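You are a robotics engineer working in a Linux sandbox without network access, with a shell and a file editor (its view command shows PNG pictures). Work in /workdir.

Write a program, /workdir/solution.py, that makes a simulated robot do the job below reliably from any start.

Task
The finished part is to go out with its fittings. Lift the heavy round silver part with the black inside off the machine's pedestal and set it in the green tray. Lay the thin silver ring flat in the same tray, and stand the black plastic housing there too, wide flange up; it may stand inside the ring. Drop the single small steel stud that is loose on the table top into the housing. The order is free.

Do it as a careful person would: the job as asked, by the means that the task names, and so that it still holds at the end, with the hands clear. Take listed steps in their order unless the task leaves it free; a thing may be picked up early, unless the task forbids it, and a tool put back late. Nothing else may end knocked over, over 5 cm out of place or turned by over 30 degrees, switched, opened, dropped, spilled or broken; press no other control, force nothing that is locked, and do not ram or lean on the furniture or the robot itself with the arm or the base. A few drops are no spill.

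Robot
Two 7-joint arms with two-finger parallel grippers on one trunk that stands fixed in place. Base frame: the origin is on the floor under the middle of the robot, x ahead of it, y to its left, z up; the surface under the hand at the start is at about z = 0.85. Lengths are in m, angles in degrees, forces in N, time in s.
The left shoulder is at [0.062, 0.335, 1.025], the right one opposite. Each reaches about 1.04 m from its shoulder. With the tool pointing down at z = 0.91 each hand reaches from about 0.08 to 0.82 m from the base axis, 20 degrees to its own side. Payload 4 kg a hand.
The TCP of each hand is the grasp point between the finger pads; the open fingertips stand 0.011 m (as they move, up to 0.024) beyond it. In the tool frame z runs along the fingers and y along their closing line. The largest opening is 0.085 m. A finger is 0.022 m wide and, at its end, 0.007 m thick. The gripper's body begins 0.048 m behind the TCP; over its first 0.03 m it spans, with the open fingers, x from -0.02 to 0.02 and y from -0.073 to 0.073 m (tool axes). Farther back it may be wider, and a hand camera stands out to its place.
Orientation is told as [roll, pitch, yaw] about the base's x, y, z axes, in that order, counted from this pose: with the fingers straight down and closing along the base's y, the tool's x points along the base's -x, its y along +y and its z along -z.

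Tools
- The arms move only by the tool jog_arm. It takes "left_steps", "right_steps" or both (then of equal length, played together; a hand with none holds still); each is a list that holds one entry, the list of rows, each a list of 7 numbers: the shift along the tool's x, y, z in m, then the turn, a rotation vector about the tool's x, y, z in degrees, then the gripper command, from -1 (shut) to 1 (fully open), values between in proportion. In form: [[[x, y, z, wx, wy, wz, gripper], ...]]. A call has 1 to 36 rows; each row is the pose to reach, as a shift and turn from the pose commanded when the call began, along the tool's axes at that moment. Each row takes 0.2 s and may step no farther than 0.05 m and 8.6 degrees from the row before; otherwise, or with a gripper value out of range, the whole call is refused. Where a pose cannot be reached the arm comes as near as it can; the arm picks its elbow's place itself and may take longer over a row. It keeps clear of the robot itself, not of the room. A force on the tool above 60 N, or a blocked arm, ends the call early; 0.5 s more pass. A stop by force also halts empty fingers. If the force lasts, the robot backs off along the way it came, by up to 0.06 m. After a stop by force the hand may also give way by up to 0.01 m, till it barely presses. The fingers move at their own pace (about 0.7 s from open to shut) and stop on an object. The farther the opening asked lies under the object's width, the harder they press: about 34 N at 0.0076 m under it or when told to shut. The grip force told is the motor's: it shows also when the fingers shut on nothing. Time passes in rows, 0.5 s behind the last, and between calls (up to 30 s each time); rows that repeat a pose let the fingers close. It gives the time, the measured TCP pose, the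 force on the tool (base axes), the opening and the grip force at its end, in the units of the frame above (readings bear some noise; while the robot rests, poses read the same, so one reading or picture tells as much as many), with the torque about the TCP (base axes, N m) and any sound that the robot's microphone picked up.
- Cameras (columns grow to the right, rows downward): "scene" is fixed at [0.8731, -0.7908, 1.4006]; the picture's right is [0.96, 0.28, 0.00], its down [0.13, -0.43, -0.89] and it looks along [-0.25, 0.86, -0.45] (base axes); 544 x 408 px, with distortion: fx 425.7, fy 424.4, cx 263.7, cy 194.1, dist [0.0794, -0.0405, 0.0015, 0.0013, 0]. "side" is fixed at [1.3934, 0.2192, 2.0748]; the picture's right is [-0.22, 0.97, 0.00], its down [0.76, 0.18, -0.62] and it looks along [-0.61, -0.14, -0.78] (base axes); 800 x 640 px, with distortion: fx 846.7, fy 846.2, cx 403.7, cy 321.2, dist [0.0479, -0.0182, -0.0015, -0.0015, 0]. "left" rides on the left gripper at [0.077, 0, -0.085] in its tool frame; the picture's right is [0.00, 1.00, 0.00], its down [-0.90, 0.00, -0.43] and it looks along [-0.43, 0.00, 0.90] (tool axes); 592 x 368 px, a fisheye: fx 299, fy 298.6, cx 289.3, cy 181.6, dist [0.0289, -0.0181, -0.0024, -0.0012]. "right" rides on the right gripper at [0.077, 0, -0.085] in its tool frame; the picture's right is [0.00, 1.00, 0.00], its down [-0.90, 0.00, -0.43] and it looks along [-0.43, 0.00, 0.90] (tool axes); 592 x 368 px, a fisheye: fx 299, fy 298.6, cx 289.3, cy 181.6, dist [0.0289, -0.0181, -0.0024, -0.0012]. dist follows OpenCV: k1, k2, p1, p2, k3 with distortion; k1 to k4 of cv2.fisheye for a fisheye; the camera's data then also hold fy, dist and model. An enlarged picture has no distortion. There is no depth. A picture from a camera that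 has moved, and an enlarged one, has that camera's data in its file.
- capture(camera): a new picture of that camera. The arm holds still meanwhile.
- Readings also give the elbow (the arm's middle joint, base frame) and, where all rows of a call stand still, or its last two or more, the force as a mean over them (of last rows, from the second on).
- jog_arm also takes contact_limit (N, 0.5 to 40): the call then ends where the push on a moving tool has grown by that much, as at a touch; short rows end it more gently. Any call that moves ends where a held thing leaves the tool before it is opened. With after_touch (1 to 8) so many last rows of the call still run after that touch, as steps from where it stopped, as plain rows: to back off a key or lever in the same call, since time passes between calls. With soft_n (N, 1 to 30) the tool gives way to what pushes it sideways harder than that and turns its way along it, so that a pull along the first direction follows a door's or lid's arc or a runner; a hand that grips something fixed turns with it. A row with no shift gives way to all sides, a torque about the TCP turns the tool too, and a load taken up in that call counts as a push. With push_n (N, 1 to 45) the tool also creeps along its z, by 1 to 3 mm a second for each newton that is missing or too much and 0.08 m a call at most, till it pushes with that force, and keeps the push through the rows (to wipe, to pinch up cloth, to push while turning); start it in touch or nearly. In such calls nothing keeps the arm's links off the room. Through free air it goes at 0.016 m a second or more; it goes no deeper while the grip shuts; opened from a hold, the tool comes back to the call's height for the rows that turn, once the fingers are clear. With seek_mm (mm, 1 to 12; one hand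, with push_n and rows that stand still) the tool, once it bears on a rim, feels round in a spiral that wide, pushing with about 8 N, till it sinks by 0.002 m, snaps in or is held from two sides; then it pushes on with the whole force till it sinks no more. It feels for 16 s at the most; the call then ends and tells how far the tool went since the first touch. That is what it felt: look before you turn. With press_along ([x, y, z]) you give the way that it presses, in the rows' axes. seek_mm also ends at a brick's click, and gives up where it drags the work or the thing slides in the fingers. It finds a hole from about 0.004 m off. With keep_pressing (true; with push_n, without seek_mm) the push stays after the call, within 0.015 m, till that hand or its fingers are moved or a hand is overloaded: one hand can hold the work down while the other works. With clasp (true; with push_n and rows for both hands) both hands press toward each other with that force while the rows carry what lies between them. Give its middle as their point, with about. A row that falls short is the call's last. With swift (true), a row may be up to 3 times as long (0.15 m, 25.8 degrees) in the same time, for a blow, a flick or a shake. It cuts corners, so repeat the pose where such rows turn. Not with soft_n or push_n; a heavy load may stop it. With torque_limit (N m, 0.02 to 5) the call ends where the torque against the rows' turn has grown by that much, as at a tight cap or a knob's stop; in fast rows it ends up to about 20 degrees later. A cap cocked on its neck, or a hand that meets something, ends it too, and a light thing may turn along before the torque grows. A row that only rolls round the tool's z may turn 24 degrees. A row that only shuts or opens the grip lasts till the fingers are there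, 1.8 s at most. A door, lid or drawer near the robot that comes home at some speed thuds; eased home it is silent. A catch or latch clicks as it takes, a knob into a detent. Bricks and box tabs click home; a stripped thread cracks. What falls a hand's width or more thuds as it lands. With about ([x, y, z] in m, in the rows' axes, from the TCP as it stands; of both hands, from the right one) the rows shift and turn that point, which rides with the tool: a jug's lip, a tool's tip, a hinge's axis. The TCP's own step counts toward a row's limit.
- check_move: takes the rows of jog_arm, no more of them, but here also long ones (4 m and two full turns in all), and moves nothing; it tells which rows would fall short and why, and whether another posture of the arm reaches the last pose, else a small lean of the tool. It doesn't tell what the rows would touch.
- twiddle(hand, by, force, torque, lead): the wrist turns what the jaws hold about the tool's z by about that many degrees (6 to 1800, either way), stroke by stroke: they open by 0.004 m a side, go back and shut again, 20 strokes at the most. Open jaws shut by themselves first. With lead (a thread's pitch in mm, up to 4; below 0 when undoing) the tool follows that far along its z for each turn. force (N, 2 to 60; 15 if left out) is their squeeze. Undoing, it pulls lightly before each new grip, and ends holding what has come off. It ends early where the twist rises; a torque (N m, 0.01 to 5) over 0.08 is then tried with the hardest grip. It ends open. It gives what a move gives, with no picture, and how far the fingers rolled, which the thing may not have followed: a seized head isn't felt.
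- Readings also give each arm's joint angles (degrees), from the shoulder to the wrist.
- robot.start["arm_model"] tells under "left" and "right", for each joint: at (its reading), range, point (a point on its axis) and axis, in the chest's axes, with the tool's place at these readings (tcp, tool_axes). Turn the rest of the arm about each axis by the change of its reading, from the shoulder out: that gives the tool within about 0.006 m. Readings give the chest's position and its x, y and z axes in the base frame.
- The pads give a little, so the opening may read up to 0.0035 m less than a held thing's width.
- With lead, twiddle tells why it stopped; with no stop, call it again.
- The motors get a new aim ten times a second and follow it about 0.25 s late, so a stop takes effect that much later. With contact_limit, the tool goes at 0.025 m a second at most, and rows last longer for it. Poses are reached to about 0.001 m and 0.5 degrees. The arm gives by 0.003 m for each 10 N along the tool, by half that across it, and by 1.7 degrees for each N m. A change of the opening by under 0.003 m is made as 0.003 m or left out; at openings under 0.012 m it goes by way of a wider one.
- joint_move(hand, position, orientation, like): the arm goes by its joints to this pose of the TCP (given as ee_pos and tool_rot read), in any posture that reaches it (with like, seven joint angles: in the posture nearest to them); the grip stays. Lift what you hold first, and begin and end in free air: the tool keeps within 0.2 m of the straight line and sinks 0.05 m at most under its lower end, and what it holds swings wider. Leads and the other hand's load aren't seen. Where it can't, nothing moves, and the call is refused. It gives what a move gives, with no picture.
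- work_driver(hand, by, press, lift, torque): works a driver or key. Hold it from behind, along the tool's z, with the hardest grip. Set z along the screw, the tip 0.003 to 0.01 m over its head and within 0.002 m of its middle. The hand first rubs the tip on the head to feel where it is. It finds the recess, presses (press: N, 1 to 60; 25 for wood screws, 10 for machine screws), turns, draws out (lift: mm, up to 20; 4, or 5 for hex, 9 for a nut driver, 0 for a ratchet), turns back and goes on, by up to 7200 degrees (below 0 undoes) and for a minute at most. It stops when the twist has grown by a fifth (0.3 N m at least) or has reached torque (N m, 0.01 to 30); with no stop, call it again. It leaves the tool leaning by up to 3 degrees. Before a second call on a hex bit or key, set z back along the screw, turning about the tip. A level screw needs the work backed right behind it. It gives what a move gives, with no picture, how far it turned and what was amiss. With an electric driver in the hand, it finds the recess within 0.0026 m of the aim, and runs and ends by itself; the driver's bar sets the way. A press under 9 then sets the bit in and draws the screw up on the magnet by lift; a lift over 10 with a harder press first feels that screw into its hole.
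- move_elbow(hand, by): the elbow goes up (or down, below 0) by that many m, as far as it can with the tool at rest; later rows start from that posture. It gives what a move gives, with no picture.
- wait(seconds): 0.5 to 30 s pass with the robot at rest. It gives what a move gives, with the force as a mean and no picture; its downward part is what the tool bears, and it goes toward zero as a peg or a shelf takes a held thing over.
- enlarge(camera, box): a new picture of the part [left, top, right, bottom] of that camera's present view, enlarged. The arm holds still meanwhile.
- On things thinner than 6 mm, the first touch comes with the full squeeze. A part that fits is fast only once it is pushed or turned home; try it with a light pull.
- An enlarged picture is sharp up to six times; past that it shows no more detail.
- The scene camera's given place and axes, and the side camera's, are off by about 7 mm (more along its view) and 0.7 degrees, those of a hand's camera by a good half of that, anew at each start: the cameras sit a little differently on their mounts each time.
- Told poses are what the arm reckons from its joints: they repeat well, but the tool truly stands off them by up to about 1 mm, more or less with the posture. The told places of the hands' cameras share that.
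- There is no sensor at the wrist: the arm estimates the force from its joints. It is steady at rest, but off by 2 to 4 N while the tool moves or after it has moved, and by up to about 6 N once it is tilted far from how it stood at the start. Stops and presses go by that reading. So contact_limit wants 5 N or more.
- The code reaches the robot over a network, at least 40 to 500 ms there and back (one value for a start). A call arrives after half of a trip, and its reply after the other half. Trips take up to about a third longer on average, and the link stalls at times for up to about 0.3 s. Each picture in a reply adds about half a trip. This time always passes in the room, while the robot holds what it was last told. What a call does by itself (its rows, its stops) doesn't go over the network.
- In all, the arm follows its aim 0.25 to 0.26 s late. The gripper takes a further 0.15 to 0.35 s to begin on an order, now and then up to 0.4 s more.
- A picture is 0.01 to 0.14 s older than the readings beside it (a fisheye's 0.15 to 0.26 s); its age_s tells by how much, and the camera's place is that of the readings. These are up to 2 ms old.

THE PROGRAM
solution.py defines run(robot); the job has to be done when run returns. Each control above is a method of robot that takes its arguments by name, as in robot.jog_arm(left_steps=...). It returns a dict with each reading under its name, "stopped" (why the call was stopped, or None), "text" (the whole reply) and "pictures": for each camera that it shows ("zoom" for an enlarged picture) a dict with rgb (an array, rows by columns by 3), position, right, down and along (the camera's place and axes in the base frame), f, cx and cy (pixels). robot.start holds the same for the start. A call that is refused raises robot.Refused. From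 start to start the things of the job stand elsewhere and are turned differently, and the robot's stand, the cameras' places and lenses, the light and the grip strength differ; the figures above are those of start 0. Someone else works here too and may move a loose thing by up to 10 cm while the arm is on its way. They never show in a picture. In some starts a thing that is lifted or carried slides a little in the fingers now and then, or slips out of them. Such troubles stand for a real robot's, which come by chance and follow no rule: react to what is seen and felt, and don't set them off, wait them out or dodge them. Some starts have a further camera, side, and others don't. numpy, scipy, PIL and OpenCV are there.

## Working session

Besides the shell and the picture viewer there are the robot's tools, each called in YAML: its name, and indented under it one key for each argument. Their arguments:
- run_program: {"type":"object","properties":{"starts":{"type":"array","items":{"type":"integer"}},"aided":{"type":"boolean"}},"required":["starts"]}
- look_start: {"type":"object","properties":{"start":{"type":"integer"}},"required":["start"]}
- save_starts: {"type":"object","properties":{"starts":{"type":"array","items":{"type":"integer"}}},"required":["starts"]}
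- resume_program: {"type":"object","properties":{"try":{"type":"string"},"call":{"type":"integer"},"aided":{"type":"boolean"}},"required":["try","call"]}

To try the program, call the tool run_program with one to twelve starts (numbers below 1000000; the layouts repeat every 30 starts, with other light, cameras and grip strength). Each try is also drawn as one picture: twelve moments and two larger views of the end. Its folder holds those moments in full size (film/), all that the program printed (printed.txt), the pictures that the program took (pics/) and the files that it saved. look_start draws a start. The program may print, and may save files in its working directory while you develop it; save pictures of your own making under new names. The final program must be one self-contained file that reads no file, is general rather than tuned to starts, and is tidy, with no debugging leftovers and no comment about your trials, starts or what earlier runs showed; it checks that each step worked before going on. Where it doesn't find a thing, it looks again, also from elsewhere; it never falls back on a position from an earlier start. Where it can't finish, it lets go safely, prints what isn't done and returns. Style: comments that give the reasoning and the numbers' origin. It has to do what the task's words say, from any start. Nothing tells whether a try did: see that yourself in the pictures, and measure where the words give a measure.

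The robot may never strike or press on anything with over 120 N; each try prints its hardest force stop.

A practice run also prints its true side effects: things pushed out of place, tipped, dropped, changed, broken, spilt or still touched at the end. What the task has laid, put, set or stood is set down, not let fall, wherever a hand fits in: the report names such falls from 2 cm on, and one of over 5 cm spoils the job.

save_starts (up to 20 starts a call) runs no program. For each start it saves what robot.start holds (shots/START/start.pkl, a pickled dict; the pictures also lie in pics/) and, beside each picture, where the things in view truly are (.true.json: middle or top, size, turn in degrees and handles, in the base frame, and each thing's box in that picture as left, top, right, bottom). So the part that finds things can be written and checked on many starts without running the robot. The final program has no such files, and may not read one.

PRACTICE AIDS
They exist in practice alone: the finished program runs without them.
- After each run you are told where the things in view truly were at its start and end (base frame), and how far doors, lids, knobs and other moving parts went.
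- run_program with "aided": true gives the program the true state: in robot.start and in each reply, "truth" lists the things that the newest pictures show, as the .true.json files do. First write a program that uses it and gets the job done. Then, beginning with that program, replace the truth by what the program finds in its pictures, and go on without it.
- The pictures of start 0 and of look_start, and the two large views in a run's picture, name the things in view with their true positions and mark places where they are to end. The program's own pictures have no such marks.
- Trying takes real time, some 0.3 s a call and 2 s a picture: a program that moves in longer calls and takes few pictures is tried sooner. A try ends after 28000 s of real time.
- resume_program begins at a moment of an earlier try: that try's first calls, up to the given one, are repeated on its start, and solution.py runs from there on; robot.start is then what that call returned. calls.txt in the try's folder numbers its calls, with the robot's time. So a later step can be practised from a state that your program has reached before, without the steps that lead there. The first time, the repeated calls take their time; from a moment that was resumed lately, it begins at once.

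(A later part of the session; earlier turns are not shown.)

run_program:
  starts: [48,55]
  aided: true

```text
start 48: the program ran to its end; ended at 97 s after 79 calls; force stops 0; side effects: none; picture: runs/054_start48/film.png
truly, at the start (base frame, m): round part middle [0.98, -0.085, 0.992], turned -90.0 degrees; outfeed tray top [0.42, 0.099, 0.854], turned -90.0 degrees; bezel ring middle [0.65, -0.021, 0.865], turned -90.0 degrees; plastic housing middle [0.39, 0.407, 0.9], turned 105.0 degrees; spare stud middle [0.544, -0.188, 0.86], turned 77.0 degrees; outfeed tray middle [0.42, 0.099, 0.862], turned -90.0 degrees
truly, at the end (base frame, m): round part middle [0.98, -0.085, 0.992], turned -90.0 degrees; outfeed tray top [0.42, 0.099, 0.854], turned -90.0 degrees; bezel ring middle [0.65, -0.02, 0.865], turned -89.0 degrees; plastic housing middle [0.39, 0.407, 0.9], turned 105.0 degrees; spare stud middle [0.544, -0.188, 0.86], turned 77.0 degrees; outfeed tray middle [0.42, 0.099, 0.862], turned -90.0 degrees; third chain link middle [0.824, 0.041, 0.923], turned to 44.4 degrees (shut -4.0, open 46.0); second chain link middle [0.824, 0.015, 0.933], turned to -1.7 degrees (shut -4.0, open 46.0); fourth chain link middle [0.824, 0.051, 0.897], turned to 45.6 degrees (shut -4.0, open 46.0); fifth chain link middle [0.824, 0.041, 0.872], turned to 45.6 degrees (shut -4.0, open 46.0); first chain link middle [0.824, -0.015, 0.933], turned to 1.5 degrees (shut -4.0, open 46.0); sixth chain link middle [0.824, 0.015, 0.861], turned to 44.5 degrees (shut -4.0, open 46.0); seventh chain link middle [0.824, -0.015, 0.861], turned to -0.0 degrees (shut -4.0, open 46.0); eighth chain link middle [0.824, -0.045, 0.861], turned to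 0.0 degrees (shut -4.0, open 46.0); ninth chain link middle [0.824, -0.075, 0.861], turned to 0.0 degrees (shut -4.0, open 46.0); tenth chain link middle [0.824, -0.105, 0.861], turned to 0.0 degrees (shut -4.0, open 46.0)
truly, parts that move: third chain link turns from -4 (shut) to 46 (open) degrees: 44.4 at the start, 44.4 to 44.4 on the way, 44.4 at the end; fourth chain link turns from -4 (shut) to 46 (open) degrees: 45.6 at the start, 45.6 to 45.6 on the way, 45.6 at the end; second chain link turns from -4 (shut) to 46 (open) degrees: -1.7 at the start, -1.7 to -1.7 on the way, -1.7 at the end; fifth chain link turns from -4 (shut) to 46 (open) degrees: 45.6 at the start, 45.6 to 45.6 on the way, 45.6 at the end; first chain link turns from -4 (shut) to 46 (open) degrees: 1.5 at the start, 1.5 to 1.5 on the way, 1.5 at the end; sixth chain link turns from -4 (shut) to 46 (open) degrees: 44.5 at the start, 44.5 to 44.5 on the way, 44.5 at the end; seventh chain link turns from -4 (shut) to 46 (open) degrees: -0 at the start, -0 to -0 on the way, -0 at the end; eighth chain link turns from -4 (shut) to 46 (open) degrees: 0 at the start, 0 to 0 on the way, 0 at the end

start 55: the program ran to its end; ended at 123 s after 103 calls; force stops 0; side effects: none; picture: runs/054_start55/film.png
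truly, at the start (base frame, m): round part middle [0.98, -0.085, 0.992], turned -90.0 degrees; outfeed tray top [0.353, 0.05, 0.854], turned -90.0 degrees; bezel ring middle [0.659, -0.026, 0.865], turned 94.0 degrees; plastic housing middle [0.468, 0.354, 0.9], turned -176.0 degrees; spare stud middle [0.465, -0.209, 0.86], turned -30.0 degrees; outfeed tray middle [0.353, 0.05, 0.862], turned -90.0 degrees
truly, at the end (base frame, m): round part middle [0.98, -0.085, 0.992], turned -90.0 degrees; outfeed tray top [0.353, 0.05, 0.854], turned -90.0 degrees; bezel ring middle [0.657, -0.026, 0.865], turned 94.0 degrees; plastic housing middle [0.468, 0.354, 0.9], turned -176.0 degrees; spare stud middle [0.465, -0.209, 0.86], turned -30.0 degrees; tenth chain link middle [0.824, -0.105, 0.861], turned to 0.0 degrees (shut -4.0, open 46.0); ninth chain link middle [0.824, -0.075, 0.861], turned to 0.0 degrees (shut -4.0, open 46.0); eleventh chain link middle [0.824, -0.135, 0.861], turned to -0.0 degrees (shut -4.0, open 46.0); eighth chain link middle [0.824, -0.045, 0.861], turned to 0.0 degrees (shut -4.0, open 46.0); first chain link middle [0.824, -0.015, 0.933], turned to 1.5 degrees (shut -4.0, open 46.0); twelfth chain link middle [0.824, -0.165, 0.861], turned to -0.0 degrees (shut -4.0, open 46.0); seventh chain link middle [0.824, -0.015, 0.861], turned to -0.0 degrees (shut -4.0, open 46.0); second chain link middle [0.824, 0.015, 0.933], turned to -1.7 degrees (shut -4.0, open 46.0); last chain link middle [0.824, -0.195, 0.861], turned to -0.0 degrees (shut -4.0, open 46.0); sixth chain link middle [0.824, 0.015, 0.861], turned to 44.5 degrees (shut -4.0, open 46.0); third chain link middle [0.824, 0.041, 0.923], turned to 44.4 degrees (shut -4.0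, open 46.0)
truly, parts that move: third chain link turns from -4 (shut) to 46 (open) degrees: 44.4 at the start, 44.4 to 44.4 on the way, 44.4 at the end; fourth chain link turns from -4 (shut) to 46 (open) degrees: 45.6 at the start, 45.6 to 45.6 on the way, 45.6 at the end; first chain link turns from -4 (shut) to 46 (open) degrees: 1.5 at the start, 1.5 to 1.5 on the way, 1.5 at the end; last chain link turns from -4 (shut) to 46 (open) degrees: -0 at the start, -0 to -0 on the way, -0 at the end; twelfth chain link turns from -4 (shut) to 46 (open) degrees: -0 at the start, -0 to -0 on the way, -0 at the end; eleventh chain link turns from -4 (shut) to 46 (open) degrees: -0 at the start, -0 to -0 on the way, -0 at the end; second chain link turns from -4 (shut) to 46 (open) degrees: -1.7 at the start, -1.7 to -1.7 on the way, -1.7 at the end; tenth chain link turns from -4 (shut) to 46 (open) degrees: 0 at the start, 0 to 0 on the way, 0 at the end
```

```bash
cd /workdir && for s in 48 55; do echo == $s; grep -A60 "^side" runs/054_start$s/log.txt | grep -v "#" | cut -c1-170; done
```

```text
== 48
side -128.5 141.7860618258954
start [0.5864, 0.0267, 0.8743] 0.0093 [-1.2, -1.3, 1.9] [0.22, 0.1, -0.19] [0.650,-0.020,0.866] t1 y-90.0
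-y0 True [0.5861, 0.0241, 0.8747] 0.0093 [-1.5, -1.5, -4.5] [0.31, 0.18, -0.28] 
-y1 True [0.5867, 0.0212, 0.8751] 0.0096 [0.1, 1.7, -3.2] [0.21, 0.16, -0.06] 
-y2 True [0.5871, 0.02, 0.8752] 0.0096 [1.6, 4.2, -2.9] [0.18, 0.27, 0.19] [0.651,-0.025,0.867] t1 y-88.0
-y3 True [0.5875, 0.0188, 0.8751] 0.0096 [0.9, 4.9, -3.1] [0.31, 0.08, 0.33] 
-y4 True [0.5876, 0.0176, 0.8756] 0.0096 [4.3, 7.8, -4.5] [0.36, 0.16, 0.48] 
end -y [0.5876, 0.0175, 0.8757] 0.0096 [4.2, 7.6, -4.6] [0.34, 0.12, 0.51] [0.653,-0.026,0.866] t0 y-87.0
-x0 True [0.583, 0.0264, 0.8754] 0.0093 [0.6, -1.6, -4.0] [0.21, 0.45, 0.05] 
-x1 True [0.5802, 0.0259, 0.8752] 0.0093 [0.7, -1.6, -3.3] [0.18, 0.31, 0.01] 
-x2 True [0.5799, 0.0256, 0.8752] 0.0093 [5.5, 0.6, -3.5] [0.08, 0.21, 0.06] [0.644,-0.021,0.867] t1 y-89.0
-x3 True [0.5798, 0.0256, 0.8749] 0.0093 [11.2, 0.8, -4.4] [0.31, 0.29, 0.12] 
end -x [0.5798, 0.0256, 0.8749] 0.0093 [11.2, 0.7, -4.4] [0.32, 0.29, 0.12] [0.644,-0.021,0.866] t1 y-89.0
up0 True [0.5862, 0.0263, 0.8785] 0.0093 [-1.2, -0.2, -7.4] [0.09, 0.2, -0.18] 
end up [0.5862, 0.0263, 0.8786] 0.0093 [-2.6, 0.0, -6.8] [0.04, -0.02, -0.23] [0.650,-0.020,0.870] t1 y-89.0
== 55
side 141.0 234.8885668417809
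start [0.6117, -0.0903, 0.8744] 0.0108 [1.1, 1.5, 0.9] [-0.51, 0.07, 0.1] [0.657,-0.026,0.866] t1 y95.0
-y0 True [0.6115, -0.0917, 0.875] 0.0108 [0.8, 4.4, -4.8] [-0.53, 0.23, 0.17] 
-y1 True [0.6118, -0.0921, 0.8764] 0.0108 [2.0, 7.7, -5.1] [-0.4, 0.13, 0.25] 
-y2 True [0.6125, -0.0925, 0.8766] 0.0113 [2.5, 10.3, -4.8] [-0.4, 0.04, 0.17] [0.657,-0.027,0.867] t0 y95.0
end -y [0.6125, -0.0925, 0.8766] 0.0108 [2.5, 10.2, -4.7] [-0.37, 0.03, 0.16] [0.657,-0.027,0.867] t1 y95.0
-x0 True [0.6086, -0.0902, 0.8751] 0.0108 [0.2, 2.3, -3.5] [-0.65, 0.18, 0.15] 
-x1 True [0.6056, -0.0894, 0.8751] 0.0108 [1.7, 3.9, -3.8] [-0.52, -0.07, 0.15] 
-x2 True [0.6037, -0.0884, 0.8752] 0.0108 [2.9, 4.6, -4.7] [-0.3, -0.12, 0.08] [0.650,-0.024,0.866] t1 y94.0
-x3 True [0.601, -0.0872, 0.8754] 0.0108 [3.5, 5.4, -3.7] [-0.23, 0.02, 0.08] 
-x4 True [0.598, -0.0855, 0.8757] 0.0108 [6.2, 7.7, -4.8] [-0.27, 0.02, 0.02] 
end -x [0.598, -0.0855, 0.8757] 0.0108 [6.0, 8.0, -4.8] [-0.33, 0.14, 0.01] [0.644,-0.022,0.866] t0 y94.0
up0 True [0.6117, -0.0898, 0.879] 0.0108 [-1.2, 0.7, -5.1] [-0.53, 0.18, 0.26] 
up1 True [0.6109, -0.0893, 0.8828] 0.0108 [-0.5, 1.4, -5.1] [-0.51, 0.18, 0.2] 
up2 True [0.6115, -0.0898, 0.8868] 0.0113 [-0.1, 2.0, -5.0] [-0.41, 0.09, 0.32] [0.657,-0.025,0.872] t3 y95.0
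up3 True [0.6117, -0.09, 0.8908] 0.0115 [0.1, 1.4, -4.1] [-0.55, 0.16, 0.2] 
up4 True [0.6113, -0.0899, 0.8946] 0.0115 [-0.6, 1.2, -5.0] [-0.57, 0.24, 0.16] 
up5 True [0.6116, -0.0902, 0.8987] 0.012 [-0.9, 2.4, -5.2] [-0.5, 0.07, 0.09] [0.657,-0.026,0.877] t8 y95.0
up6 True [0.6113, -0.0896, 0.9026] 0.0125 [-0.2, 3.6, -5.8] [-0.51, 0.05, 0.12] 
up7 True [0.6116, -0.0888, 0.9065] 0.0125 [-0.7, 4.1, -5.9] [-0.52, 0.04, 0.26] 
up8 True [0.6111, -0.0879, 0.9103] 0.0127 [0.5, 4.7, -6.6] [-0.39, 0.13, 0.33] [0.657,-0.024,0.883] t12 y95.0
up9 True [0.6113, -0.0871, 0.9143] 0.0127 [0.8, 5.7, -7.4] [-0.36, 0.15, 0.23] 
end up [0.6113, -0.0871, 0.9143] 0.0127 [0.8, 5.7, -7.3] [-0.36, 0.15, 0.27] [0.657,-0.023,0.885] t14 y95.0
```

```bash
cd /workdir && cp -r src src_v8 && ./mk.sh && awk 'length>120{print FILENAME":"FNR": "length}' src/*.py | tr '\n' ' '; python3 -m pyflakes solution.py 2>&1 | head; sed -n 283,300p src/job.py
```

```text
src/arm.py:74: 126 src/arm.py:87: 122 src/arm.py:107: 125 src/arm.py:110: 130 src/job.py:5: 122 src/job.py:9: 121 src/job.py:33: 132 src/job.py:83: 121 src/job.py:100: 134 src/job.py:137: 126 src/job.py:140: 123 src/job.py:141: 127 src/job.py:163: 129 src/job.py:172: 125 src/job.py:187: 123 src/job.py:203: 121 src/job.py:219: 121 src/job.py:226: 125 src/job.py:238: 122 src/job.py:244: 130 src/job.py:279: 129 src/job.py:289: 122 src/job.py:395: 123 src/job.py:444: 125 src/job.py:462: 126 src/job.py:463: 122 src/job.py:485: 124 src/job.py:498: 130 src/job.py:501: 124 src/vision.py:8: 128 src/vision.py:61: 122 src/vision.py:65: 124 src/vision.py:66: 126 src/vision.py:76: 122 src/vision.py:80: 122 src/vision.py:85: 123 src/vision.py:139: 122 src/vision.py:165: 123 src/vision.py:175: 127 
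python3.13: No module named pyflakes
            """When the housing swings down, the fingers close in on it; hanging lower, it would drag the tray along."""
            width = arm.width
            return self.bring(arm, HOUSING, grip, path, place, yaw, lambda: arm.width > 0.85 * width)

        if housing.tilt < 25:
            turns = np.arange(180, 360, 5) - arm.lean_and_roll(hand.axes)[1]
            grip = bring([lifted(housing)], housing.yaw + min(turns[self.lug_offset(housing.yaw + turns) < 115], key=abs))
        # If it hangs askew, only a leaning hand can stand it up. That is done high enough for it to swing clear, and
        # with the camera on the far side, where the wrist's joints have the most room.
        for _ in range(3):
            if arm.held(grip).tilt > ASKEW and arm.holds():
                high, yaw = at(arm.aim.origin, 1.02), -arm.lean_and_roll(grip.axes)[1]
                path = [hand @ grip.inverse() for hand in (arm.aim.moved_to(high), Pose(high, tool(arm.rolls[1])))]
                grip = bring(path + [lifted(upright(self.tray(place), yaw)).raised(0.035)], yaw)
        self.set_down(arm, HOUSING, grip, 0.054, -0.058 * arm.aim.axes[:, 2])

    def lug_offset(self, yaw):
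        """How far the housing's lug is turned from the tray's left end. Toward the middle it is in the part's way."""
```

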